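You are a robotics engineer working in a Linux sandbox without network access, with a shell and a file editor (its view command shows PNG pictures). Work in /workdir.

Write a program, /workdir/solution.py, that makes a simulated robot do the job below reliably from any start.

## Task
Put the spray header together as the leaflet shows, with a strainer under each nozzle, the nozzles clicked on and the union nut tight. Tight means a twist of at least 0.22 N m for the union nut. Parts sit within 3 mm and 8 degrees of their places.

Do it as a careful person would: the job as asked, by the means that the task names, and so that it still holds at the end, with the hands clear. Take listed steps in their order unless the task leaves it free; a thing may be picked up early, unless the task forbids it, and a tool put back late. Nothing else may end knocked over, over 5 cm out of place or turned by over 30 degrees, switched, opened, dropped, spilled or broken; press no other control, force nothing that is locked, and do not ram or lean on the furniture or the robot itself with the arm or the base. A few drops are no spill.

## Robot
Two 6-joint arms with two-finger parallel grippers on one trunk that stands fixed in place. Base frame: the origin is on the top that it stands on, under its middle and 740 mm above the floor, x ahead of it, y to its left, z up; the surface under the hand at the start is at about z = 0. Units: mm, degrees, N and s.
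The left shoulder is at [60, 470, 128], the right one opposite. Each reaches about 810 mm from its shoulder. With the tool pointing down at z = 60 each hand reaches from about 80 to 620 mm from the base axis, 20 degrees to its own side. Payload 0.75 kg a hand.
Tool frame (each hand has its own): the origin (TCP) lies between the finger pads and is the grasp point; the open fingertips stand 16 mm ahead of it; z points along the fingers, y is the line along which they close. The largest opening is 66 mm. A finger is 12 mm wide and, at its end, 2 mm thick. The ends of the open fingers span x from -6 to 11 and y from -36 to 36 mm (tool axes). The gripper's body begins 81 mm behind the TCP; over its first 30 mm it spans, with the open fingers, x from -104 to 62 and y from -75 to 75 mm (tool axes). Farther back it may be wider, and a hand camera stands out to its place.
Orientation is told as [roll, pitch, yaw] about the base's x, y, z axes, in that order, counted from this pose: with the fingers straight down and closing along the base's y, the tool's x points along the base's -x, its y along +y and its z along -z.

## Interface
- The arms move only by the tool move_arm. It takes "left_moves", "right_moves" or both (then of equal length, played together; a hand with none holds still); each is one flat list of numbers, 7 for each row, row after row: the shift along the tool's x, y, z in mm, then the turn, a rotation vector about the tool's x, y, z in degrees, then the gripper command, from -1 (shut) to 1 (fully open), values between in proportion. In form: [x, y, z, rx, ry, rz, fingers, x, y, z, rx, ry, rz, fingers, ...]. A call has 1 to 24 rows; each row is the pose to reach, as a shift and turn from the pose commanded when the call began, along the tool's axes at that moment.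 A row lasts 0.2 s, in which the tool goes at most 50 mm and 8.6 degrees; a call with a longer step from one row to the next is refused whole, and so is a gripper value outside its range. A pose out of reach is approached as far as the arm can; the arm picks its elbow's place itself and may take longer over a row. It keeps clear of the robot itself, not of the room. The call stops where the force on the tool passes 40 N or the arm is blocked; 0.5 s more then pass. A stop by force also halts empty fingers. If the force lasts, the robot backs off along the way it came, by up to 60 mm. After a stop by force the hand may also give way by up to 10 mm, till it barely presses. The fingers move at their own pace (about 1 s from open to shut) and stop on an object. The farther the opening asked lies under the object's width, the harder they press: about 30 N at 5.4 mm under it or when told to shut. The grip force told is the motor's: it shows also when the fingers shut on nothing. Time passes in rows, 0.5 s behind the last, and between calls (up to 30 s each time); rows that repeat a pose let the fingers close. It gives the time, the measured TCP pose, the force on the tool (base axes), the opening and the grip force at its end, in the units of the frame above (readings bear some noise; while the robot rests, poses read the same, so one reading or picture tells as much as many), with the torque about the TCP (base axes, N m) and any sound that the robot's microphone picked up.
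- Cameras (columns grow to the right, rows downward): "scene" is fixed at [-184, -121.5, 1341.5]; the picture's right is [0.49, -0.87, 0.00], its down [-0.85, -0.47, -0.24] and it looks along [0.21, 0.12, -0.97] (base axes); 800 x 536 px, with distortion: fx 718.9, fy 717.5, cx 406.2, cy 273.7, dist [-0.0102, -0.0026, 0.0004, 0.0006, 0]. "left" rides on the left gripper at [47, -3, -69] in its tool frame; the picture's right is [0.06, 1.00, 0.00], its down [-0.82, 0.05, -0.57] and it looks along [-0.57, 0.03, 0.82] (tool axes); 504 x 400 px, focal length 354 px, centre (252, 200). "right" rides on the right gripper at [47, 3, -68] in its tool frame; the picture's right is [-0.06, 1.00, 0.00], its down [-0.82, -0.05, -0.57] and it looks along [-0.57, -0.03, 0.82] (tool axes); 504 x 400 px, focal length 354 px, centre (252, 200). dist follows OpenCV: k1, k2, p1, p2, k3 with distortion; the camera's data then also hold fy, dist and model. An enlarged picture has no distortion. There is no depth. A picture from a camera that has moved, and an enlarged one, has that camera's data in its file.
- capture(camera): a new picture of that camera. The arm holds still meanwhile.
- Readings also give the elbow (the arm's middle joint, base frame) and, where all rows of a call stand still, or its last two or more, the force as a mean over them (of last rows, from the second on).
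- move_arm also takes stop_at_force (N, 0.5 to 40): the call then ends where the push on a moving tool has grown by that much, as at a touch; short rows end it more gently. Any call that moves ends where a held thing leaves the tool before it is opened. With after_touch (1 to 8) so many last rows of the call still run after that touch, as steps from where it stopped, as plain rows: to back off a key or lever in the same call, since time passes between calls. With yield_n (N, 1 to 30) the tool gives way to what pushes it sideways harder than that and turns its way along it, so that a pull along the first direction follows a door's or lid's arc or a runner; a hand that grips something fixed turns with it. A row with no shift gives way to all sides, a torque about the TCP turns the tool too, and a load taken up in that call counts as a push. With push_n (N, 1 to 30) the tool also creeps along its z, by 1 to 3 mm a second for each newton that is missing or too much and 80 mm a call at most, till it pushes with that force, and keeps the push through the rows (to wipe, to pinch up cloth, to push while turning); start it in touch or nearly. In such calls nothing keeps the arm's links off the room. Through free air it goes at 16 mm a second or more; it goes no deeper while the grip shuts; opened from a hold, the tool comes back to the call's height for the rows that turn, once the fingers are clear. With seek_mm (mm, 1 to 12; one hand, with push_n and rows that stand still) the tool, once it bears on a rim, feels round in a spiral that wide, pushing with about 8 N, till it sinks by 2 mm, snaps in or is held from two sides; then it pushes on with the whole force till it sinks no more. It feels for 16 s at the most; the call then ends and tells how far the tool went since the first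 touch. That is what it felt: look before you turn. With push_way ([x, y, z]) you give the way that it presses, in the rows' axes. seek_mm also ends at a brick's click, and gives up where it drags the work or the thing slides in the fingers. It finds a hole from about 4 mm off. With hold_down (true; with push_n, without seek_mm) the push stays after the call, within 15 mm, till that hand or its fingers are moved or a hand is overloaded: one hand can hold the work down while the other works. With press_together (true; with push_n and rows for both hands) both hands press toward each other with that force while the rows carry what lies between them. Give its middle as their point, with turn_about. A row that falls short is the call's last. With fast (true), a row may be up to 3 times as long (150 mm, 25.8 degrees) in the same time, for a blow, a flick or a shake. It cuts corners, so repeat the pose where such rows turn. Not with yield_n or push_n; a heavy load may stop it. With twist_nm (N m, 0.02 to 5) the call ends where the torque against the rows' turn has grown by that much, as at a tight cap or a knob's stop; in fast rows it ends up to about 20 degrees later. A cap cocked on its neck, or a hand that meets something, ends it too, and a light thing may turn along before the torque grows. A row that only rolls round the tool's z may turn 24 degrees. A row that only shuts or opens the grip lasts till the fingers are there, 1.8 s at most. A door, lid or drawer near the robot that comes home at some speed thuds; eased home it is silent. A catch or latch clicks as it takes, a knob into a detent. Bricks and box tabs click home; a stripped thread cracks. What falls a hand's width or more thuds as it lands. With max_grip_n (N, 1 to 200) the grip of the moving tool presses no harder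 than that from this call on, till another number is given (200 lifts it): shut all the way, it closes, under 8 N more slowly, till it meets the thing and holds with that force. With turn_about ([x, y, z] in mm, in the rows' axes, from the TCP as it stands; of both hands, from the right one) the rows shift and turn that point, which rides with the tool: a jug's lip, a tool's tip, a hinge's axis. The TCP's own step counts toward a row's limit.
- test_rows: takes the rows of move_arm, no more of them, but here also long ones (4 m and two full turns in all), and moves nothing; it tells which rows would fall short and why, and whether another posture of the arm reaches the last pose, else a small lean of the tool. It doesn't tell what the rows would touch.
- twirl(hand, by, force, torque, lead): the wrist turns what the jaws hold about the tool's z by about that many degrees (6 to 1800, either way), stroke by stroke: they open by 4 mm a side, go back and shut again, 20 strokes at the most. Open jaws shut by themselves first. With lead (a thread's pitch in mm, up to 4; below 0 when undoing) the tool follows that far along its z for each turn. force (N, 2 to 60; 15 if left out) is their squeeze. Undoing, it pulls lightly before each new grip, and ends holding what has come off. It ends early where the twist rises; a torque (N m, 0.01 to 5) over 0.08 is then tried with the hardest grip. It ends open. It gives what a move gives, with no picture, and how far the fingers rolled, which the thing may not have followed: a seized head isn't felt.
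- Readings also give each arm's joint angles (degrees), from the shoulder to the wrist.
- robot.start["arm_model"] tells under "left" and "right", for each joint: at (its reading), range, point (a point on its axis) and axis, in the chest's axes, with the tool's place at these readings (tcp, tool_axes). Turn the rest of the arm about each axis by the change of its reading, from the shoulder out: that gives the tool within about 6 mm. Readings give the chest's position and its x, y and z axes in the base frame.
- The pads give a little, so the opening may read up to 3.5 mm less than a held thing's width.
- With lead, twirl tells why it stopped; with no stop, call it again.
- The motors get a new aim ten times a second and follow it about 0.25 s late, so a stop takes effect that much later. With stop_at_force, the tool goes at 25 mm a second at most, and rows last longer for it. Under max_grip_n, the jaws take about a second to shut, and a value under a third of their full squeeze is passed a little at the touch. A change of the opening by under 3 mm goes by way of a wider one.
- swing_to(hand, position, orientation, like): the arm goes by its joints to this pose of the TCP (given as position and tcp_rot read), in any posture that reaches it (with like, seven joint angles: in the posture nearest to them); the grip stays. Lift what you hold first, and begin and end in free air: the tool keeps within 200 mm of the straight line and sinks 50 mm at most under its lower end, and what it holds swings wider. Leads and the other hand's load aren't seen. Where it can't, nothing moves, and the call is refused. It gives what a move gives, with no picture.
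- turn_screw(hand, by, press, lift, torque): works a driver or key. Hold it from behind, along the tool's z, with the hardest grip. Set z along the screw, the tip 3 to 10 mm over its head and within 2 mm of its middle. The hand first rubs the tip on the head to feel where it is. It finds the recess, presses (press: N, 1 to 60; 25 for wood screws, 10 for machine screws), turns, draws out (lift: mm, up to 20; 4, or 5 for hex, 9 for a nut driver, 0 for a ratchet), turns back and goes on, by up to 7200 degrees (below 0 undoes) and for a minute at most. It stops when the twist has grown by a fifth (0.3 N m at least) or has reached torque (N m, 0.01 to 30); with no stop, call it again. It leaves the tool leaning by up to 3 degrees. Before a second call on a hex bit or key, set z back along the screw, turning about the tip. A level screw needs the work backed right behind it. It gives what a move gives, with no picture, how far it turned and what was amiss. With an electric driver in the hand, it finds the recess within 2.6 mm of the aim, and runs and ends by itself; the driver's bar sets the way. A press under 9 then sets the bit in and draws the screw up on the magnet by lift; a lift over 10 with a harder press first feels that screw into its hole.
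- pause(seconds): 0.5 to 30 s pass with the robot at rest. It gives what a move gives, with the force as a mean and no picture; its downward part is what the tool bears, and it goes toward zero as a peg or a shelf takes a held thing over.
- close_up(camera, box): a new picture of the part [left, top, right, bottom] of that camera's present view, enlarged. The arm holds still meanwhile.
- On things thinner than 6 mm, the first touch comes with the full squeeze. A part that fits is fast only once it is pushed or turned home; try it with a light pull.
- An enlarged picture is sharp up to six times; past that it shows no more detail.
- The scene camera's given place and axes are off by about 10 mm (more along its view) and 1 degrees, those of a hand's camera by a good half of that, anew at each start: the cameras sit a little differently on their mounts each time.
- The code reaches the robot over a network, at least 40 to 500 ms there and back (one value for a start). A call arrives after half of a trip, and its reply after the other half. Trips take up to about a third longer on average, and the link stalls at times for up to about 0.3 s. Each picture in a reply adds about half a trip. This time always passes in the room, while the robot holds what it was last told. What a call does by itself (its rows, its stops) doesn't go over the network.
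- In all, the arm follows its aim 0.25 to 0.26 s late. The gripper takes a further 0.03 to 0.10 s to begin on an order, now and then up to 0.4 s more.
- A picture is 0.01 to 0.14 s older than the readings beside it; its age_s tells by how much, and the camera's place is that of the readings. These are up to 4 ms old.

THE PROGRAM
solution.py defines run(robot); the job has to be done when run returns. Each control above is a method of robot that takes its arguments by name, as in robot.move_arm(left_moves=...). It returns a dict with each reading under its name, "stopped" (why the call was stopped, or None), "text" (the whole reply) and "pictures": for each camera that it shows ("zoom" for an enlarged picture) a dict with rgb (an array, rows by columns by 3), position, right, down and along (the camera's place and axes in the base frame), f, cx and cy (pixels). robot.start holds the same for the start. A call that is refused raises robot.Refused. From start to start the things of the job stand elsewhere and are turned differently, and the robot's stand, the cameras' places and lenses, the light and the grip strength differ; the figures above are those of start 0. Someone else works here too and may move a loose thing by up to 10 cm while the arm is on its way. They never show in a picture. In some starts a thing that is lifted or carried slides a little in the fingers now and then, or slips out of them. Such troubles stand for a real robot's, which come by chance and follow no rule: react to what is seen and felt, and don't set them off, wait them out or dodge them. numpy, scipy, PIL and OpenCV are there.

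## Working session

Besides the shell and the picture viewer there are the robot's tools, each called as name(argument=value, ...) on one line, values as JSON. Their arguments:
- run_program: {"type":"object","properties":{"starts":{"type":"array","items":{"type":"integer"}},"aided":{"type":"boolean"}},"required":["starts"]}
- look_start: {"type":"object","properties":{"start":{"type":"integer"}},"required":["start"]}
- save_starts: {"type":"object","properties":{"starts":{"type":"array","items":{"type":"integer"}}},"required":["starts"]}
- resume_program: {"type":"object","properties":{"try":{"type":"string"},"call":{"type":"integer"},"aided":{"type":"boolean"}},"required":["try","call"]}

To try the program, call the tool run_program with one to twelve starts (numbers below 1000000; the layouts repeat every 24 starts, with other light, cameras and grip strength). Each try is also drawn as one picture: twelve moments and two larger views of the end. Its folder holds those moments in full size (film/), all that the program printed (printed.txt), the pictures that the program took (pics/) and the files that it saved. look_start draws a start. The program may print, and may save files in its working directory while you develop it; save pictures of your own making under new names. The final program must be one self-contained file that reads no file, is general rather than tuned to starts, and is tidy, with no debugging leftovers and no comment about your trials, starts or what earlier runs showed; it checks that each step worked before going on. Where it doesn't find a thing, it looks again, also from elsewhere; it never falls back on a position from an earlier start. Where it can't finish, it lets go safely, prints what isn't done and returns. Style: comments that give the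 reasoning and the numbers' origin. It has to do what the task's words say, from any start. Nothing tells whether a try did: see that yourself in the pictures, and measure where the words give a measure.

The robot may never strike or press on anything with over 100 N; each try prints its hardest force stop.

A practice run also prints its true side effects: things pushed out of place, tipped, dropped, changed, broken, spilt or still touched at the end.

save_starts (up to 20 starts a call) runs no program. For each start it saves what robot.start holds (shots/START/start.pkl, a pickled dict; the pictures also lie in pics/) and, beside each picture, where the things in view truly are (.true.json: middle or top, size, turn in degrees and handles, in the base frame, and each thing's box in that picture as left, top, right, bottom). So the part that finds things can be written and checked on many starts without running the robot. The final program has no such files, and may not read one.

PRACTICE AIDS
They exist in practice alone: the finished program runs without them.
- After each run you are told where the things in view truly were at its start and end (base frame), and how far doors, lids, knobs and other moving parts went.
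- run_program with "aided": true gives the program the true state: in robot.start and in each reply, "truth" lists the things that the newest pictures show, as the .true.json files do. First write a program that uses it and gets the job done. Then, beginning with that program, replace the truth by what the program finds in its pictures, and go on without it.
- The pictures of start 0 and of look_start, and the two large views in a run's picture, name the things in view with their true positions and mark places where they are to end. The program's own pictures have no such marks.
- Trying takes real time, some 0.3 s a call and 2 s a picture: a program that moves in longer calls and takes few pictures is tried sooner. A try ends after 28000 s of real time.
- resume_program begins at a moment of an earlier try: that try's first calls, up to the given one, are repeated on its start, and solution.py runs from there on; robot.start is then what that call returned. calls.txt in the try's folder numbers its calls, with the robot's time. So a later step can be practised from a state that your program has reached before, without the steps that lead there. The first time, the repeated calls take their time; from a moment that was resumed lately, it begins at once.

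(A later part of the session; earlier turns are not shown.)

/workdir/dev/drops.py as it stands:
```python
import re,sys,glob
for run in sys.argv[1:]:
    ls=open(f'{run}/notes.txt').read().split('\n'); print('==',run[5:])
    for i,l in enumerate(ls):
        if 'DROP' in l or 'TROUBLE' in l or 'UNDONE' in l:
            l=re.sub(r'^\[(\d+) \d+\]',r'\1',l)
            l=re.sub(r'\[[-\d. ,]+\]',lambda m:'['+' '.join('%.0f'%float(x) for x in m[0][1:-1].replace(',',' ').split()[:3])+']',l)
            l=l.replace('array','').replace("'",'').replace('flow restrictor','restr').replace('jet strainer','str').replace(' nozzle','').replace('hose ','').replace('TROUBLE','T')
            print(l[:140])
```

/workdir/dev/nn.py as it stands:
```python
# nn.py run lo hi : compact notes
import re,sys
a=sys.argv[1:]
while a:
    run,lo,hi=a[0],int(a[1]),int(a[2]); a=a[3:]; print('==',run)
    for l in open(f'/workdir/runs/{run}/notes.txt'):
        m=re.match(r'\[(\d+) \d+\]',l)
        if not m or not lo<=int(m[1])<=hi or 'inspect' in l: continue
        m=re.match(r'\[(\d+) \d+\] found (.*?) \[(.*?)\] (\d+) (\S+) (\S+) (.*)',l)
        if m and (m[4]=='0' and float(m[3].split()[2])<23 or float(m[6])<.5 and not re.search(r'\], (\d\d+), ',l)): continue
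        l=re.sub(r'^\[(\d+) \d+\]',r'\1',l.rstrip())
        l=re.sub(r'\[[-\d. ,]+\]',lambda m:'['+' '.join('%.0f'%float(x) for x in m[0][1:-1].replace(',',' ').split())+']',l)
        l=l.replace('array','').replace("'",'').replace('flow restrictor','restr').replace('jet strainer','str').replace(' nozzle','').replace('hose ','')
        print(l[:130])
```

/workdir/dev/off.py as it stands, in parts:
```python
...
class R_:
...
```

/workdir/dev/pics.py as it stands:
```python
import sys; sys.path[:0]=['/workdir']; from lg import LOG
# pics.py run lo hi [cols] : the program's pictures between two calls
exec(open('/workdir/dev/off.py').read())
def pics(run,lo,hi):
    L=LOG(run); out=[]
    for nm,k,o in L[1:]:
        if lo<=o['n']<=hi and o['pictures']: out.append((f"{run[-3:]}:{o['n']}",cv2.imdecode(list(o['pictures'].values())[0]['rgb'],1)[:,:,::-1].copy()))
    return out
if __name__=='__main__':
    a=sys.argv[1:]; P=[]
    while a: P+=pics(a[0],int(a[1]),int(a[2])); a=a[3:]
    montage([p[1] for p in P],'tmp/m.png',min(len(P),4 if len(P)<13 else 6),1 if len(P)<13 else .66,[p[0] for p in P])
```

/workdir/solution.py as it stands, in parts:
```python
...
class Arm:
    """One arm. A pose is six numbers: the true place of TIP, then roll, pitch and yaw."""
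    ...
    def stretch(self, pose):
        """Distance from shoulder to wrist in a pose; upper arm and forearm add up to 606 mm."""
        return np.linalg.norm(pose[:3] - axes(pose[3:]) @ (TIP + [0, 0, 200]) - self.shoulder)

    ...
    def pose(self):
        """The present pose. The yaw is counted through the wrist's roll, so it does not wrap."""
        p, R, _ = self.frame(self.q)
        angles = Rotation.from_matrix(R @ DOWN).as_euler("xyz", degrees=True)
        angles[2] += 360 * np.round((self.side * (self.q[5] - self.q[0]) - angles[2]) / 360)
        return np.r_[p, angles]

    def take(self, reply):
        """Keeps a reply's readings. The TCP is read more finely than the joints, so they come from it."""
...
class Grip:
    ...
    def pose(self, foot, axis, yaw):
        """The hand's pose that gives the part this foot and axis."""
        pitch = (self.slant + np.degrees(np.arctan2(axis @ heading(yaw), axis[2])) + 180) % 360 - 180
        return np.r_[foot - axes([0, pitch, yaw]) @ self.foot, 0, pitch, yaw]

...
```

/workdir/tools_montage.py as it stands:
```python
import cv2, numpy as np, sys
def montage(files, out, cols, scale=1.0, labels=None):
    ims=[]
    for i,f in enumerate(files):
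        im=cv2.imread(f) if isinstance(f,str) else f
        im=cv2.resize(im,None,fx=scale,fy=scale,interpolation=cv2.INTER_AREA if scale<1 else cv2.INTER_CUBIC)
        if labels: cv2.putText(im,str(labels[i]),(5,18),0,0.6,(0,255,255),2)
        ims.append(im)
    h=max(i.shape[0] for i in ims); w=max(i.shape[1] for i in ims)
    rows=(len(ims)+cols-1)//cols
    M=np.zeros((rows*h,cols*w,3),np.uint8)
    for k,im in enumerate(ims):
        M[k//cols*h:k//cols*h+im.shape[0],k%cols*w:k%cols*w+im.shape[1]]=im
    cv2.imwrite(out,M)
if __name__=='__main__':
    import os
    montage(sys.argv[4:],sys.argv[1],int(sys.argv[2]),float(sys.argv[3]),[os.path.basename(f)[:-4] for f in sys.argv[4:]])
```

run_program(starts=[24,26,27,28,29,30,31,32], aided=true)

```text
start 24: the program ran to its end; ended at 2856 s after 1456 calls; force stops 0; side effects: none; picture: runs/050_start24/film.png
truly, at the start (base frame, mm): spray header middle [203.0, 62.0, 20.0], turned -108.0 degrees; jet strainer middle [61.0, 302.0, 16.0], turned 111.0 degrees; jet strainer middle [103.0, 318.0, 16.0], turned 111.0 degrees; jet strainer middle [144.0, 333.0, 16.0], turned 111.0 degrees; jet strainer middle [185.0, 349.0, 16.0], turned 111.0 degrees; jet strainer middle [77.0, 261.0, 16.0], turned 111.0 degrees; jet strainer middle [118.0, 277.0, 16.0], turned 111.0 degrees; jet strainer middle [159.0, 292.0, 16.0], turned 111.0 degrees; jet strainer middle [200.0, 308.0, 16.0], turned 111.0 degrees; flow restrictor middle [337.0, 173.0, 14.0], turned 127.0 degrees; sealing washer middle [336.0, 129.0, 4.0], turned 87.0 degrees; hose tail middle [352.0, 63.0, 22.0], turned 94.0 degrees; red nozzle middle [148.0, -133.0, 17.0], turned 99.0 degrees; blue nozzle middle [88.0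, -191.0, 17.0], turned 85.0 degrees; blue nozzle middle [33.0, -217.0, 17.0], turned 105.0 degrees; red nozzle middle [223.0, -139.0, 17.0], turned 76.0 degrees
truly, at the end (base frame, mm): spray header middle [203.0, 62.0, 20.0], turned -108.0 degrees; jet strainer middle [200.0, 186.0, 36.0], turned 123.0 degrees; jet strainer middle [280.0, 160.0, 36.0], turned 114.0 degrees; jet strainer middle [126.0, -38.0, 36.0], turned 114.0 degrees; jet strainer middle [223.0, -11.0, 36.0], turned 53.0 degrees; jet strainer middle [206.0, -64.0, 36.0], turned 84.0 degrees; flow restrictor middle [337.0, 173.0, 14.0], turned 127.0 degrees; sealing washer middle [336.0, 129.0, 4.0], turned 87.0 degrees; hose tail middle [352.0, 63.0, 22.0], turned 94.0 degrees; red nozzle middle [148.0, -133.0, 17.0], turned 99.0 degrees; blue nozzle middle [183.0, 134.0, 41.0], turned -167.0 degrees; blue nozzle middle [312.0, 151.0, 17.0], turned 133.0 degrees; red nozzle middle [223.0, -139.0, 17.0], turned 76.0 degrees; red nozzle middle [30.0, -126.0, 17.0], turned 102.0 degrees; blue nozzle middle [144.0, 16.0, 42.0], turned 162.0 degrees; blue nozzle middle [263.0, 108.0, 41.0], turned 52.0 degrees
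Taking stock, as dropped.
Taking stock, as dropped.
Taking stock, as dropped.
Taking stock, as the blue nozzle is not at [316. 145.].
Taking stock, as the blue nozzle is not at [316. 145.].
Taking stock, as no blue nozzle was found.
Taking stock, as no blue nozzle was found.
[1456 2855]  [1456 2855] UNDONE stop True ['1 x blue nozzle not fitted', '4 x red nozzle not fitted']

start 26: the program ran to its end; ended at 1676 s after 1196 calls; force stops 0; side effects: none; picture: runs/050_start26/film.png
truly, at the start (base frame, mm): spray header middle [188.0, 78.0, 20.0], turned -91.0 degrees; jet strainer middle [24.0, 341.0, 16.0], turned 96.0 degrees; jet strainer middle [67.0, 346.0, 16.0], turned 96.0 degrees; jet strainer middle [111.0, 351.0, 16.0], turned 96.0 degrees; jet strainer middle [155.0, 356.0, 16.0], turned 96.0 degrees; jet strainer middle [29.0, 297.0, 16.0], turned 96.0 degrees; jet strainer middle [72.0, 302.0, 16.0], turned 96.0 degrees; jet strainer middle [116.0, 307.0, 16.0], turned 96.0 degrees; jet strainer middle [160.0, 312.0, 16.0], turned 96.0 degrees; flow restrictor middle [276.0, 286.0, 14.0], turned 111.0 degrees; sealing washer middle [285.0, 107.0, 4.0], turned 109.0 degrees; hose tail middle [341.0, 45.0, 22.0], turned 84.0 degrees; red nozzle middle [69.0, -85.0, 17.0], turned 95.0 degrees; blue nozzle middle [136.0, -117.0, 17.0], turned 112.0 degrees; blue nozzle middle [68.0, -203.0, 17.0], turned 73.0 degrees; red nozzle middle [90.0, 7.0, 17.0], turned 62.0 degrees
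truly, at the end (base frame, mm): spray header middle [188.0, 78.0, 20.0], turned -91.0 degrees; jet strainer middle [148.0, 197.0, 36.0], turned 106.0 degrees; jet strainer middle [229.0, 15.0, 36.0], turned 122.0 degrees; jet strainer middle [145.0, 17.0, 36.0], turned 99.0 degrees; jet strainer middle [143.0, -39.0, 36.0], turned 56.0 degrees; sealing washer middle [285.0, 107.0, 4.0], turned 109.0 degrees; hose tail middle [341.0, 45.0, 22.0], turned 84.0 degrees; red nozzle middle [69.0, -85.0, 17.0], turned 95.0 degrees; blue nozzle middle [147.0, 141.0, 41.0], turned 134.0 degrees; red nozzle middle [90.0, 7.0, 17.0], turned 62.0 degrees; red nozzle middle [117.0, -197.0, 17.0], turned 95.0 degrees; blue nozzle middle [226.0, -285.0, 17.0], turned 127.0 degrees; blue nozzle middle [145.0, 17.0, 41.0], turned 103.0 degrees; red nozzle middle [232.0, -136.0, 17.0], turned 123.0 degrees; union nut middle [311.0, -32.0, 10.0], turned 73.0 degrees; strainer block middle [89.0, 329.0, 7.0], turned -84.0 degrees
Taking stock, as dropped.
Taking stock, as dropped.
Taking stock, as dropped.
[1196 1676]  [1196 1676] UNDONE stop False ['1 x blue nozzle not fitted', '4 x red nozzle not fitted']

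start 27: the program ran to its end; ended at 2241 s after 1319 calls; force stops 0; side effects: none; picture: runs/050_start27/film.png
truly, at the start (base frame, mm): spray header middle [199.0, 21.0, 20.0], turned -100.0 degrees; jet strainer middle [214.0, 309.0, 16.0], turned 109.0 degrees; jet strainer middle [255.0, 323.0, 16.0], turned 109.0 degrees; jet strainer middle [297.0, 337.0, 16.0], turned 109.0 degrees; jet strainer middle [339.0, 352.0, 16.0], turned 109.0 degrees; jet strainer middle [228.0, 267.0, 16.0], turned 109.0 degrees; jet strainer middle [270.0, 282.0, 16.0], turned 109.0 degrees; jet strainer middle [311.0, 296.0, 16.0], turned 109.0 degrees; jet strainer middle [353.0, 310.0, 16.0], turned 109.0 degrees; flow restrictor middle [309.0, 117.0, 14.0], turned 93.0 degrees; sealing washer middle [338.0, 73.0, 4.0], turned 89.0 degrees; hose tail middle [341.0, 14.0, 22.0], turned 64.0 degrees; red nozzle middle [76.0, -61.0, 17.0], turned 60.0 degrees; blue nozzle middle [219.0, -229.0, 17.0], turned 93.0 degrees; blue nozzle middle [164.0, -165.0, 17.0], turned 64.0 degrees; red nozzle middle [228.0, -183.0, 17.0], turned 92.0 degrees
truly, at the end (base frame, mm): spray header middle [199.0, 21.0, 20.0], turned -100.0 degrees; jet strainer middle [220.0, -103.0, 36.0], turned 32.0 degrees; flow restrictor middle [317.0, 132.0, 8.0], turned 146.0 degrees; sealing washer middle [338.0, 73.0, 4.0], turned 89.0 degrees; hose tail middle [341.0, 14.0, 22.0], turned 64.0 degrees; red nozzle middle [178.0, 144.0, 41.0], turned 42.0 degrees; blue nozzle middle [251.0, 75.0, 41.0], turned -92.0 degrees; blue nozzle middle [169.0, 89.0, 41.0], turned -96.0 degrees; red nozzle middle [138.0, -88.0, 42.0], turned 111.0 degrees; red nozzle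 middle [261.0, 130.0, 41.0], turned 147.0 degrees; blue nozzle middle [147.0, -33.0, 41.0], turned -50.0 degrees; blue nozzle middle [231.0, -47.0, 42.0], turned -48.0 degrees; red nozzle middle [221.0, -103.0, 41.0], turned -5.0 degrees; union nut middle [325.0, -106.0, 10.0], turned 62.0 degrees; spout tube middle [310.0, 545.0, 68.0], turned 0.0 degrees; plunger knob middle [290.0, 465.0, 12.0], turned 90.0 degrees
Taking stock, as dropped.
Taking stock, as the blue nozzle is not at [ 57. 100.].
Taking stock, as dropped.
Taking stock, as dropped.
Taking stock, as the blue nozzle is no longer in the left hand.
[1319 2241]  [1319 2241] UNDONE stop False []

start 28: the program ran to its end; ended at 2256 s after 1252 calls; force stops 0; side effects: blue nozzle is still touched; picture: runs/050_start28/film.png
truly, at the start (base frame, mm): spray header middle [193.0, -113.0, 20.0], turned -67.0 degrees; jet strainer middle [78.0, 152.0, 16.0], turned 117.0 degrees; jet strainer middle [118.0, 171.0, 16.0], turned 117.0 degrees; jet strainer middle [157.0, 191.0, 16.0], turned 117.0 degrees; jet strainer middle [196.0, 211.0, 16.0], turned 117.0 degrees; jet strainer middle [98.0, 112.0, 16.0], turned 117.0 degrees; jet strainer middle [138.0, 132.0, 16.0], turned 117.0 degrees; jet strainer middle [177.0, 152.0, 16.0], turned 117.0 degrees; jet strainer middle [216.0, 172.0, 16.0], turned 117.0 degrees; flow restrictor middle [354.0, -29.0, 14.0], turned 75.0 degrees; sealing washer middle [339.0, -83.0, 4.0], turned 104.0 degrees; hose tail middle [340.0, -150.0, 22.0], turned 83.0 degrees; red nozzle middle [144.0, -300.0, 17.0], turned 79.0 degrees; blue nozzle middle [213.0, -387.0, 17.0], turned 91.0 degrees; blue nozzle middle [82.0, -338.0, 17.0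], turned 119.0 degrees; red nozzle middle [230.0, -328.0, 17.0], turned 91.0 degrees
truly, at the end (base frame, mm): spray header middle [192.0, -117.0, 20.0], turned -68.0 degrees; jet strainer middle [109.0, -23.0, 36.0], turned 102.0 degrees; jet strainer middle [187.0, 8.0, 36.0], turned 103.0 degrees; jet strainer middle [196.0, -243.0, 36.0], turned 92.0 degrees; jet strainer middle [274.0, -211.0, 36.0], turned 111.0 degrees; jet strainer middle [176.0, -190.0, 36.0], turned 132.0 degrees; sealing washer middle [339.0, -83.0, 4.0], turned 104.0 degrees; hose tail middle [340.0, -150.0, 22.0], turned 83.0 degrees; red nozzle middle [144.0, -300.0, 17.0], turned 79.0 degrees; blue nozzle middle [130.0, -75.0, 41.0], turned -79.0 degrees; blue nozzle middle [170.0, -44.0, 14.0], turned 170.0 degrees; red nozzle middle [230.0, -328.0, 17.0], turned 91.0 degrees; red nozzle middle [42.0, -273.0, 17.0], turned 81.0 degrees; blue nozzle middle [301.0, -114.0, 14.0], turned 0.0 degrees; blue nozzle middle [208.0, -44.0, 41.0], turned -57.0 degrees; red nozzle middle [296.0, -306.0, 17.0], turned 98.0 degrees
Taking stock, as the right hand did not get to [213. 152.  63.].
Taking stock, as dropped.
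Taking stock, as dropped.
Taking stock, as the blue nozzle is not at [ 30. -63.].
Taking stock, as dropped.
Taking stock, as something is in the way beside the blue nozzle.
Taking stock, as the right hand cannot reach [ 302. -118.   96.    0.  -49.  -89.].
Taking stock, as the right hand cannot reach [ 302. -118.   96.    0.  -49.  -89.].
[1252 2246]  [1252 2246] UNDONE stop True ['2 x blue nozzle not fitted', '4 x red nozzle not fitted']

start 29: the program ran to its end; ended at 2091 s after 1318 calls; force stops 0; side effects: none; picture: runs/050_start29/film.png
truly, at the start (base frame, mm): spray header middle [237.0, 103.0, 20.0], turned -92.0 degrees; jet strainer middle [141.0, 382.0, 16.0], turned 82.0 degrees; jet strainer middle [185.0, 376.0, 16.0], turned 82.0 degrees; jet strainer middle [228.0, 370.0, 16.0], turned 82.0 degrees; jet strainer middle [272.0, 363.0, 16.0], turned 82.0 degrees; jet strainer middle [135.0, 339.0, 16.0], turned 82.0 degrees; jet strainer middle [178.0, 332.0, 16.0], turned 82.0 degrees; jet strainer middle [222.0, 326.0, 16.0], turned 82.0 degrees; jet strainer middle [266.0, 320.0, 16.0], turned 82.0 degrees; flow restrictor middle [357.0, 196.0, 14.0], turned 98.0 degrees; sealing washer middle [343.0, 145.0, 4.0], turned 63.0 degrees; hose tail middle [336.0, 30.0, 22.0], turned 95.0 degrees; red nozzle middle [82.0, -139.0, 17.0], turned 98.0 degrees; blue nozzle middle [140.0, -66.0, 17.0], turned 72.0 degrees; blue nozzle middle [156.0, -243.0, 17.0], turned 85.0 degrees; red nozzle middle [210.0, -147.0, 17.0], turned 121.0 degrees
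truly, at the end (base frame, mm): spray header middle [237.0, 103.0, 20.0], turned -92.0 degrees; jet strainer middle [200.0, 223.0, 36.0], turned 75.0 degrees; jet strainer middle [191.0, -14.0, 36.0], turned 66.0 degrees; jet strainer middle [284.0, 220.0, 36.0], turned 83.0 degrees; jet strainer middle [276.0, 40.0, 36.0], turned 60.0 degrees; flow restrictor middle [357.0, 196.0, 14.0], turned 98.0 degrees; sealing washer middle [343.0, 145.0, 4.0], turned 63.0 degrees; hose tail middle [336.0, 30.0, 22.0], turned 95.0 degrees; red nozzle middle [82.0, -139.0, 17.0], turned 98.0 degrees; blue nozzle middle [198.0, 167.0, 41.0], turned 91.0 degrees; blue nozzle middle [281.0, 163.0, 41.0], turned -136.0 degrees; red nozzle middle [210.0, -147.0, 17.0], turned 121.0 degrees; red nozzle middle [146.0, -184.0, 17.0], turned 98.0 degrees; blue nozzle middle [193.0, 42.0, 41.0], turned 83.0 degrees; blue nozzle middle [277.0, 41.0, 48.0], turned 65.0 degrees; red nozzle middle [269.0, -91.0, 17.0], turned 115.0 degrees
Taking stock, as dropped.
Taking stock, as dropped.
Taking stock, as dropped.
[1318 2091]  [1318 2091] UNDONE stop False ['4 x red nozzle not fitted', 'blue nozzle not clicked on']

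start 30: the program ran to its end; ended at 2669 s after 1451 calls; force stops 0; side effects: none; picture: runs/050_start30/film.png
truly, at the start (base frame, mm): spray header middle [230.0, 111.0, 20.0], turned -94.0 degrees; jet strainer middle [205.0, 409.0, 16.0], turned 68.0 degrees; jet strainer middle [246.0, 393.0, 16.0], turned 68.0 degrees; jet strainer middle [287.0, 377.0, 16.0], turned 68.0 degrees; jet strainer middle [327.0, 361.0, 16.0], turned 68.0 degrees; jet strainer middle [189.0, 369.0, 16.0], turned 68.0 degrees; jet strainer middle [229.0, 352.0, 16.0], turned 68.0 degrees; jet strainer middle [270.0, 336.0, 16.0], turned 68.0 degrees; jet strainer middle [311.0, 320.0, 16.0], turned 68.0 degrees; flow restrictor middle [349.0, 179.0, 14.0], turned 65.0 degrees; sealing washer middle [346.0, 123.0, 4.0], turned 78.0 degrees; hose tail middle [345.0, 55.0, 22.0], turned 102.0 degrees; red nozzle middle [139.0, -83.0, 17.0], turned 97.0 degrees; blue nozzle middle [208.0, -190.0, 17.0], turned 64.0 degrees; blue nozzle middle [213.0, -292.0, 17.0], turned 122.0 degrees; red nozzle middle [324.0, -114.0, 17.0], turned 64.0 degrees
truly, at the end (base frame, mm): spray header middle [230.0, 111.0, 20.0], turned -94.0 degrees; jet strainer middle [197.0, 231.0, 36.0], turned 32.0 degrees; jet strainer middle [180.0, -4.0, 36.0], turned 73.0 degrees; jet strainer middle [281.0, 225.0, 36.0], turned 59.0 degrees; jet strainer middle [268.0, 46.0, 36.0], turned 37.0 degrees; jet strainer middle [264.0, -10.0, 36.0], turned 32.0 degrees; flow restrictor middle [349.0, 179.0, 14.0], turned 65.0 degrees; sealing washer middle [346.0, 123.0, 4.0], turned 78.0 degrees; hose tail middle [345.0, 55.0, 22.0], turned 102.0 degrees; red nozzle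 middle [139.0, -83.0, 17.0], turned 97.0 degrees; blue nozzle middle [184.0, 52.0, 41.0], turned -125.0 degrees; blue nozzle middle [277.0, 169.0, 42.0], turned -159.0 degrees; red nozzle middle [324.0, -114.0, 17.0], turned 64.0 degrees; red nozzle middle [114.0, -211.0, 17.0], turned 71.0 degrees; blue nozzle middle [239.0, 158.0, 17.0], turned 160.0 degrees; blue nozzle middle [193.0, 176.0, 42.0], turned 40.0 degrees
Taking stock, as dropped.
Taking stock, as dropped.
Taking stock, as dropped.
Taking stock, as the left hand came too close to the robot.
Taking stock, as the left hand came too close to the robot.
Taking stock, as no blue nozzle was found within reach.
Taking stock, as no blue nozzle was found within reach.
Taking stock, as no blue nozzle was found within reach.
Taking stock, as no blue nozzle was found within reach.
[1451 2667]  [1451 2667] UNDONE stop True ['1 x blue nozzle not fitted', '4 x red nozzle not fitted']

start 31: the program ran to its end; ended at 2273 s after 1373 calls; force stops 0; side effects: none; picture: runs/050_start31/film.png
truly, at the start (base frame, mm): spray header middle [170.0, 80.0, 20.0], turned -91.0 degrees; jet strainer middle [247.0, 416.0, 16.0], turned 50.0 degrees; jet strainer middle [281.0, 387.0, 16.0], turned 50.0 degrees; jet strainer middle [315.0, 359.0, 16.0], turned 50.0 degrees; jet strainer middle [348.0, 331.0, 16.0], turned 50.0 degrees; jet strainer middle [219.0, 382.0, 16.0], turned 50.0 degrees; jet strainer middle [253.0, 354.0, 16.0], turned 50.0 degrees; jet strainer middle [286.0, 325.0, 16.0], turned 50.0 degrees; jet strainer middle [320.0, 297.0, 16.0], turned 50.0 degrees; flow restrictor middle [367.0, 190.0, 14.0], turned 120.0 degrees; sealing washer middle [286.0, 103.0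, 4.0], turned 67.0 degrees; hose tail middle [361.0, 53.0, 22.0], turned 67.0 degrees; red nozzle middle [118.0, -96.0, 17.0], turned 107.0 degrees; blue nozzle middle [301.0, -52.0, 17.0], turned 95.0 degrees; blue nozzle middle [157.0, -271.0, 17.0], turned 119.0 degrees; red nozzle middle [182.0, -97.0, 17.0], turned 64.0 degrees
truly, at the end (base frame, mm): spray header middle [171.0, 79.0, 20.0], turned -91.0 degrees; jet strainer middle [211.0, 16.0, 36.0], turned -16.0 degrees; jet strainer middle [210.0, -40.0, 36.0], turned 67.0 degrees; jet strainer middle [126.0, -38.0, 36.0], turned 62.0 degrees; flow restrictor middle [367.0, 190.0, 14.0], turned 120.0 degrees; sealing washer middle [286.0, 103.0, 4.0], turned 67.0 degrees; hose tail middle [361.0, 53.0, 22.0], turned 67.0 degrees; red nozzle middle [118.0, -96.0, 17.0], turned 107.0 degrees; blue nozzle middle [211.0, 17.0, 42.0], turned -17.0 degrees; blue nozzle middle [127.0, 18.0, 41.0], turned 17.0 degrees; red nozzle middle [182.0, -97.0, 17.0], turned 64.0 degrees; red nozzle middle [39.0, -136.0, 17.0], turned 72.0 degrees; blue nozzle middle [130.0, 142.0, 42.0], turned -11.0 degrees; red nozzle middle [362.0, -124.0, 17.0], turned 124.0 degrees; union nut middle [276.0, 33.0, 10.0], turned 76.0 degrees; spray header leaflet middle [521.0, 91.0, 133.0], turned -88.0 degrees
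Taking stock, as the strainer was not gripped.
Taking stock, as dropped.
Taking stock, as dropped.
Taking stock, as dropped.
Taking stock, as the blue nozzle did not stay where it was put.
[1373 2273]  [1373 2273] UNDONE stop False ['4 x red nozzle not fitted']

start 32: the program ran to its end; ended at 2186 s after 1315 calls; force stops 0; side effects: none; picture: runs/050_start32/film.png
truly, at the start (base frame, mm): spray header middle [202.0, 103.0, 20.0], turned -109.0 degrees; jet strainer middle [234.0, 359.0, 16.0], turned 103.0 degrees; jet strainer middle [277.0, 368.0, 16.0], turned 103.0 degrees; jet strainer middle [320.0, 378.0, 16.0], turned 103.0 degrees; jet strainer middle [363.0, 388.0, 16.0], turned 103.0 degrees; jet strainer middle [244.0, 316.0, 16.0], turned 103.0 degrees; jet strainer middle [287.0, 325.0, 16.0], turned 103.0 degrees; jet strainer middle [330.0, 335.0, 16.0], turned 103.0 degrees; jet strainer middle [373.0, 345.0, 16.0], turned 103.0 degrees; flow restrictor middle [329.0, 179.0, 14.0], turned 98.0 degrees; sealing washer middle [346.0, 111.0, 4.0], turned 89.0 degrees; hose tail middle [343.0, 59.0, 22.0], turned 78.0 degrees; red nozzle middle [66.0, -79.0, 17.0], turned 112.0 degrees; blue nozzle middle [322.0, -158.0, 17.0], turned 107.0 degrees; blue nozzle middle [121.0, -265.0, 17.0], turned 108.0 degrees; red nozzle middle [163.0, -96.0, 17.0], turned 85.0 degrees
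truly, at the end (base frame, mm): spray header middle [202.0, 103.0, 20.0], turned -109.0 degrees; jet strainer middle [202.0, 228.0, 36.0], turned 76.0 degrees; jet strainer middle [124.0, 5.0, 36.0], turned -161.0 degrees; jet strainer middle [282.0, 200.0, 36.0], turned 82.0 degrees; jet strainer middle [222.0, 30.0, 36.0], turned 163.0 degrees; jet strainer middle [203.0, -23.0, 36.0], turned 124.0 degrees; flow restrictor middle [329.0, 179.0, 14.0], turned 98.0 degrees; sealing washer middle [346.0, 111.0, 4.0], turned 89.0 degrees; hose tail middle [343.0, 59.0, 22.0], turned 78.0 degrees; red nozzle middle [66.0, -79.0, 17.0], turned 112.0 degrees; blue nozzle middle [222.0, 30.0, 47.0], turned -1.0 degrees; blue nozzle middle [142.0, 58.0, 41.0], turned -82.0 degrees; red nozzle middle [163.0, -96.0, 17.0], turned 85.0 degrees; red nozzle middle [132.0, -187.0, 17.0], turned 63.0 degrees; blue nozzle middle [183.0, 175.0, 41.0], turned 36.0 degrees; blue nozzle middle [263.0, 147.0, 41.0], turned 25.0 degrees
Taking stock, as dropped.
Taking stock, as dropped.
Taking stock, as dropped.
[1315 2186]  [1315 2186] UNDONE stop False ['4 x red nozzle not fitted', 'blue nozzle not clicked on']
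```

```bash
cd /workdir; python3 dev/drops.py runs/050_*
```

```text
== 050_start24
366 DROP blue [-7 3 0] [(blue, [171 133 50], 40, [25 75], 111.0)]
366 T dropped [(blue, [171 133 50], 40, [25 75], 111.0)]
688 DROP blue [5 1 0] [(blue, [314 165 17], 130, [-8 43], 147.0)]
688 T dropped [(blue, [314 165 17], 130, [-8 43], 147.0)]
844 DROP blue [-4 -1 0] [(blue, [183 134 41], 0, [24 57], -167.0)]
844 T dropped [(blue, [312 151 17], 180, [0 33], 133.0)]
1055 T the blue is not at [316 145] [(blue, [312 151 17], 180, [0 33], 133.0)]
1131 T the blue is not at [316 145] [(blue, [312 151 17], 180, [0 33], 133.0)]
1294 T no blue was found [(blue, [312 151 17], 180, [0 33], 133.0)]
1456 T no blue was found [(blue, [312 151 17], 180, [0 33], 133.0)]
1456 UNDONE stop True [1 x blue not fitted, 4 x red not fitted]
== 050_start26
531 DROP blue [6 -1 0] [(blue, [152 142 49], 18, [28 70], 127.0)]
531 T dropped [(blue, [152 142 49], 18, [28 70], 127.0)]
771 DROP blue [3 4 0] [(blue, [237 147 49], 35, [24 74], 102.0)]
771 T dropped [(blue, [237 147 49], 35, [24 74], 102.0)]
1003 DROP blue [-3 8 0] [(red, [90 7 17], 0, [0 33], 62.0)]
1003 T dropped []
1196 UNDONE stop False [1 x blue not fitted, 4 x red not fitted]
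== 050_start27
302 DROP blue [-0 7 0] [(blue, [170 94 50], 18, [29 71], 57.0)]
302 T dropped [(blue, [170 94 50], 18, [29 71], 57.0)]
496 T the blue is not at [57 100] []
596 DROP blue [8 5 0] [(blue, [340 113 17], 0, [0 33], 142.0)]
596 T dropped [(restr, [317 132 8], 90, [-3 19], 146.0)]
761 DROP blue [-8 5 0] [(red, [76 -61 17], 0, [0 33], 60.0)]
761 T dropped [(restr, [317 132 8], 90, [-3 19], 146.0)]
957 T the blue is no longer in the left hand [(restr, [317 132 8], 90, [-3 19], 146.0)]
1319 UNDONE stop False []
== 050_start28
203 T the right hand did not get to [213 152 63] []
399 DROP blue [-9 -3 0] [(blue, [170 -44 14], 90, [-4 31], 169.0)]
399 T dropped [(blue, [170 -44 14], 90, [-4 31], 169.0)]
572 DROP blue [-7 5 0] [(blue, [170 -44 14], 90, [-4 31], 170.0)]
572 T dropped [(blue, [170 -44 14], 90, [-4 31], 170.0)]
681 T the blue is not at [30 -63] [(blue, [170 -44 14], 90, [-4 31], 170.0)]
848 DROP blue [6 -0 0] [(blue, [170 -44 14], 90, [-4 31], 170.0)]
848 T dropped [(blue, [170 -44 14], 90, [-4 31], 170.0)]
992 T something is in the way beside the blue [(blue, [170 -44 14], 90, [-4 31], 170.0)]
1238 T the right hand cannot reach [302 -118 96] [(blue, [170 -44 14], 90, [-4 31], 170.0)]
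1252 T the right hand cannot reach [302 -118 96] [(blue, [170 -44 14], 90, [-4 31], 170.0)]
1252 UNDONE stop True [2 x blue not fitted, 4 x red not fitted]
== 050_start29
409 DROP blue [3 -1 0] [(blue, [205 169 49], 28, [27 71], 99.0)]
409 T dropped [(blue, [205 169 49], 28, [27 71], 99.0)]
702 DROP blue [5 -1 0] [(blue, [285 166 49], 15, [29 70], 143.0)]
702 T dropped [(blue, [285 166 49], 15, [29 70], 143.0)]
1000 DROP blue [-11 2 0] [(blue, [198 167 41], 0, [24 57], 91.0)]
1000 T dropped []
1318 UNDONE stop False [4 x red not fitted, blue not clicked on]
== 050_start30
358 DROP blue [1 11 0] [(blue, [109 300 14], 90, [-4 31], -132.0)]
358 T dropped [(blue, [109 300 14], 90, [-4 31], -132.0)]
586 DROP blue [-2 -9 0] [(blue, [109 300 14], 90, [-4 31], -132.0)]
586 T dropped [(blue, [109 300 14], 90, [-4 31], -132.0)]
934 DROP blue [-2 4 0] [(blue, [181 59 50], 26, [26 73], -32.0)]
934 T dropped [(blue, [181 59 50], 26, [26 73], -32.0)]
1176 T the left hand came too close to the robot []
1181 T the left hand came too close to the robot []
1336 T no blue was found within reach []
1375 T no blue was found within reach []
1413 T no blue was found within reach []
1451 T no blue was found within reach []
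1451 UNDONE stop True [1 x blue not fitted, 4 x red not fitted]
== 050_start31
293 T the strainer was not gripped []
375 DROP blue [7 8 0] [(blue, [166 199 17], 151, [-7 41], -159.0)]
375 T dropped [(blue, [166 199 17], 151, [-7 41], -159.0)]
541 DROP blue [7 2 0] [(blue, [166 199 17], 151, [-7 41], -159.0)]
541 T dropped [(blue, [166 199 17], 151, [-7 41], -159.0)]
789 DROP blue [-2 12 0] [(blue, [126 30 49], 37, [24 74], 143.0)]
789 T dropped [(blue, [166 199 17], 151, [-7 41], -159.0), (blue, [126 30 49], 37, [24 74], 143.0)]
1147 T the blue did not stay where it was put [(blue, [286 -43 14], 90, [-4 31], -12.0)]
1373 UNDONE stop False [4 x red not fitted]
== 050_start32
346 DROP blue [10 -6 0] [(blue, [228 181 14], 90, [-4 31], -173.0)]
346 T dropped [(blue, [228 181 14], 90, [-4 31], -173.0)]
534 DROP blue [0 -10 0] [(blue, [228 181 14], 90, [-4 31], -173.0)]
534 T dropped [(blue, [228 181 14], 90, [-4 31], -173.0)]
886 DROP blue [-2 -3 0] [(blue, [141 54 50], 15, [29 71], 20.0)]
886 T dropped [(blue, [228 181 14], 90, [-4 31], -173.0), (blue, [141 54 50], 15, [29 71], 20.0)]
1315 UNDONE stop False [4 x red not fitted, blue not clicked on]
```

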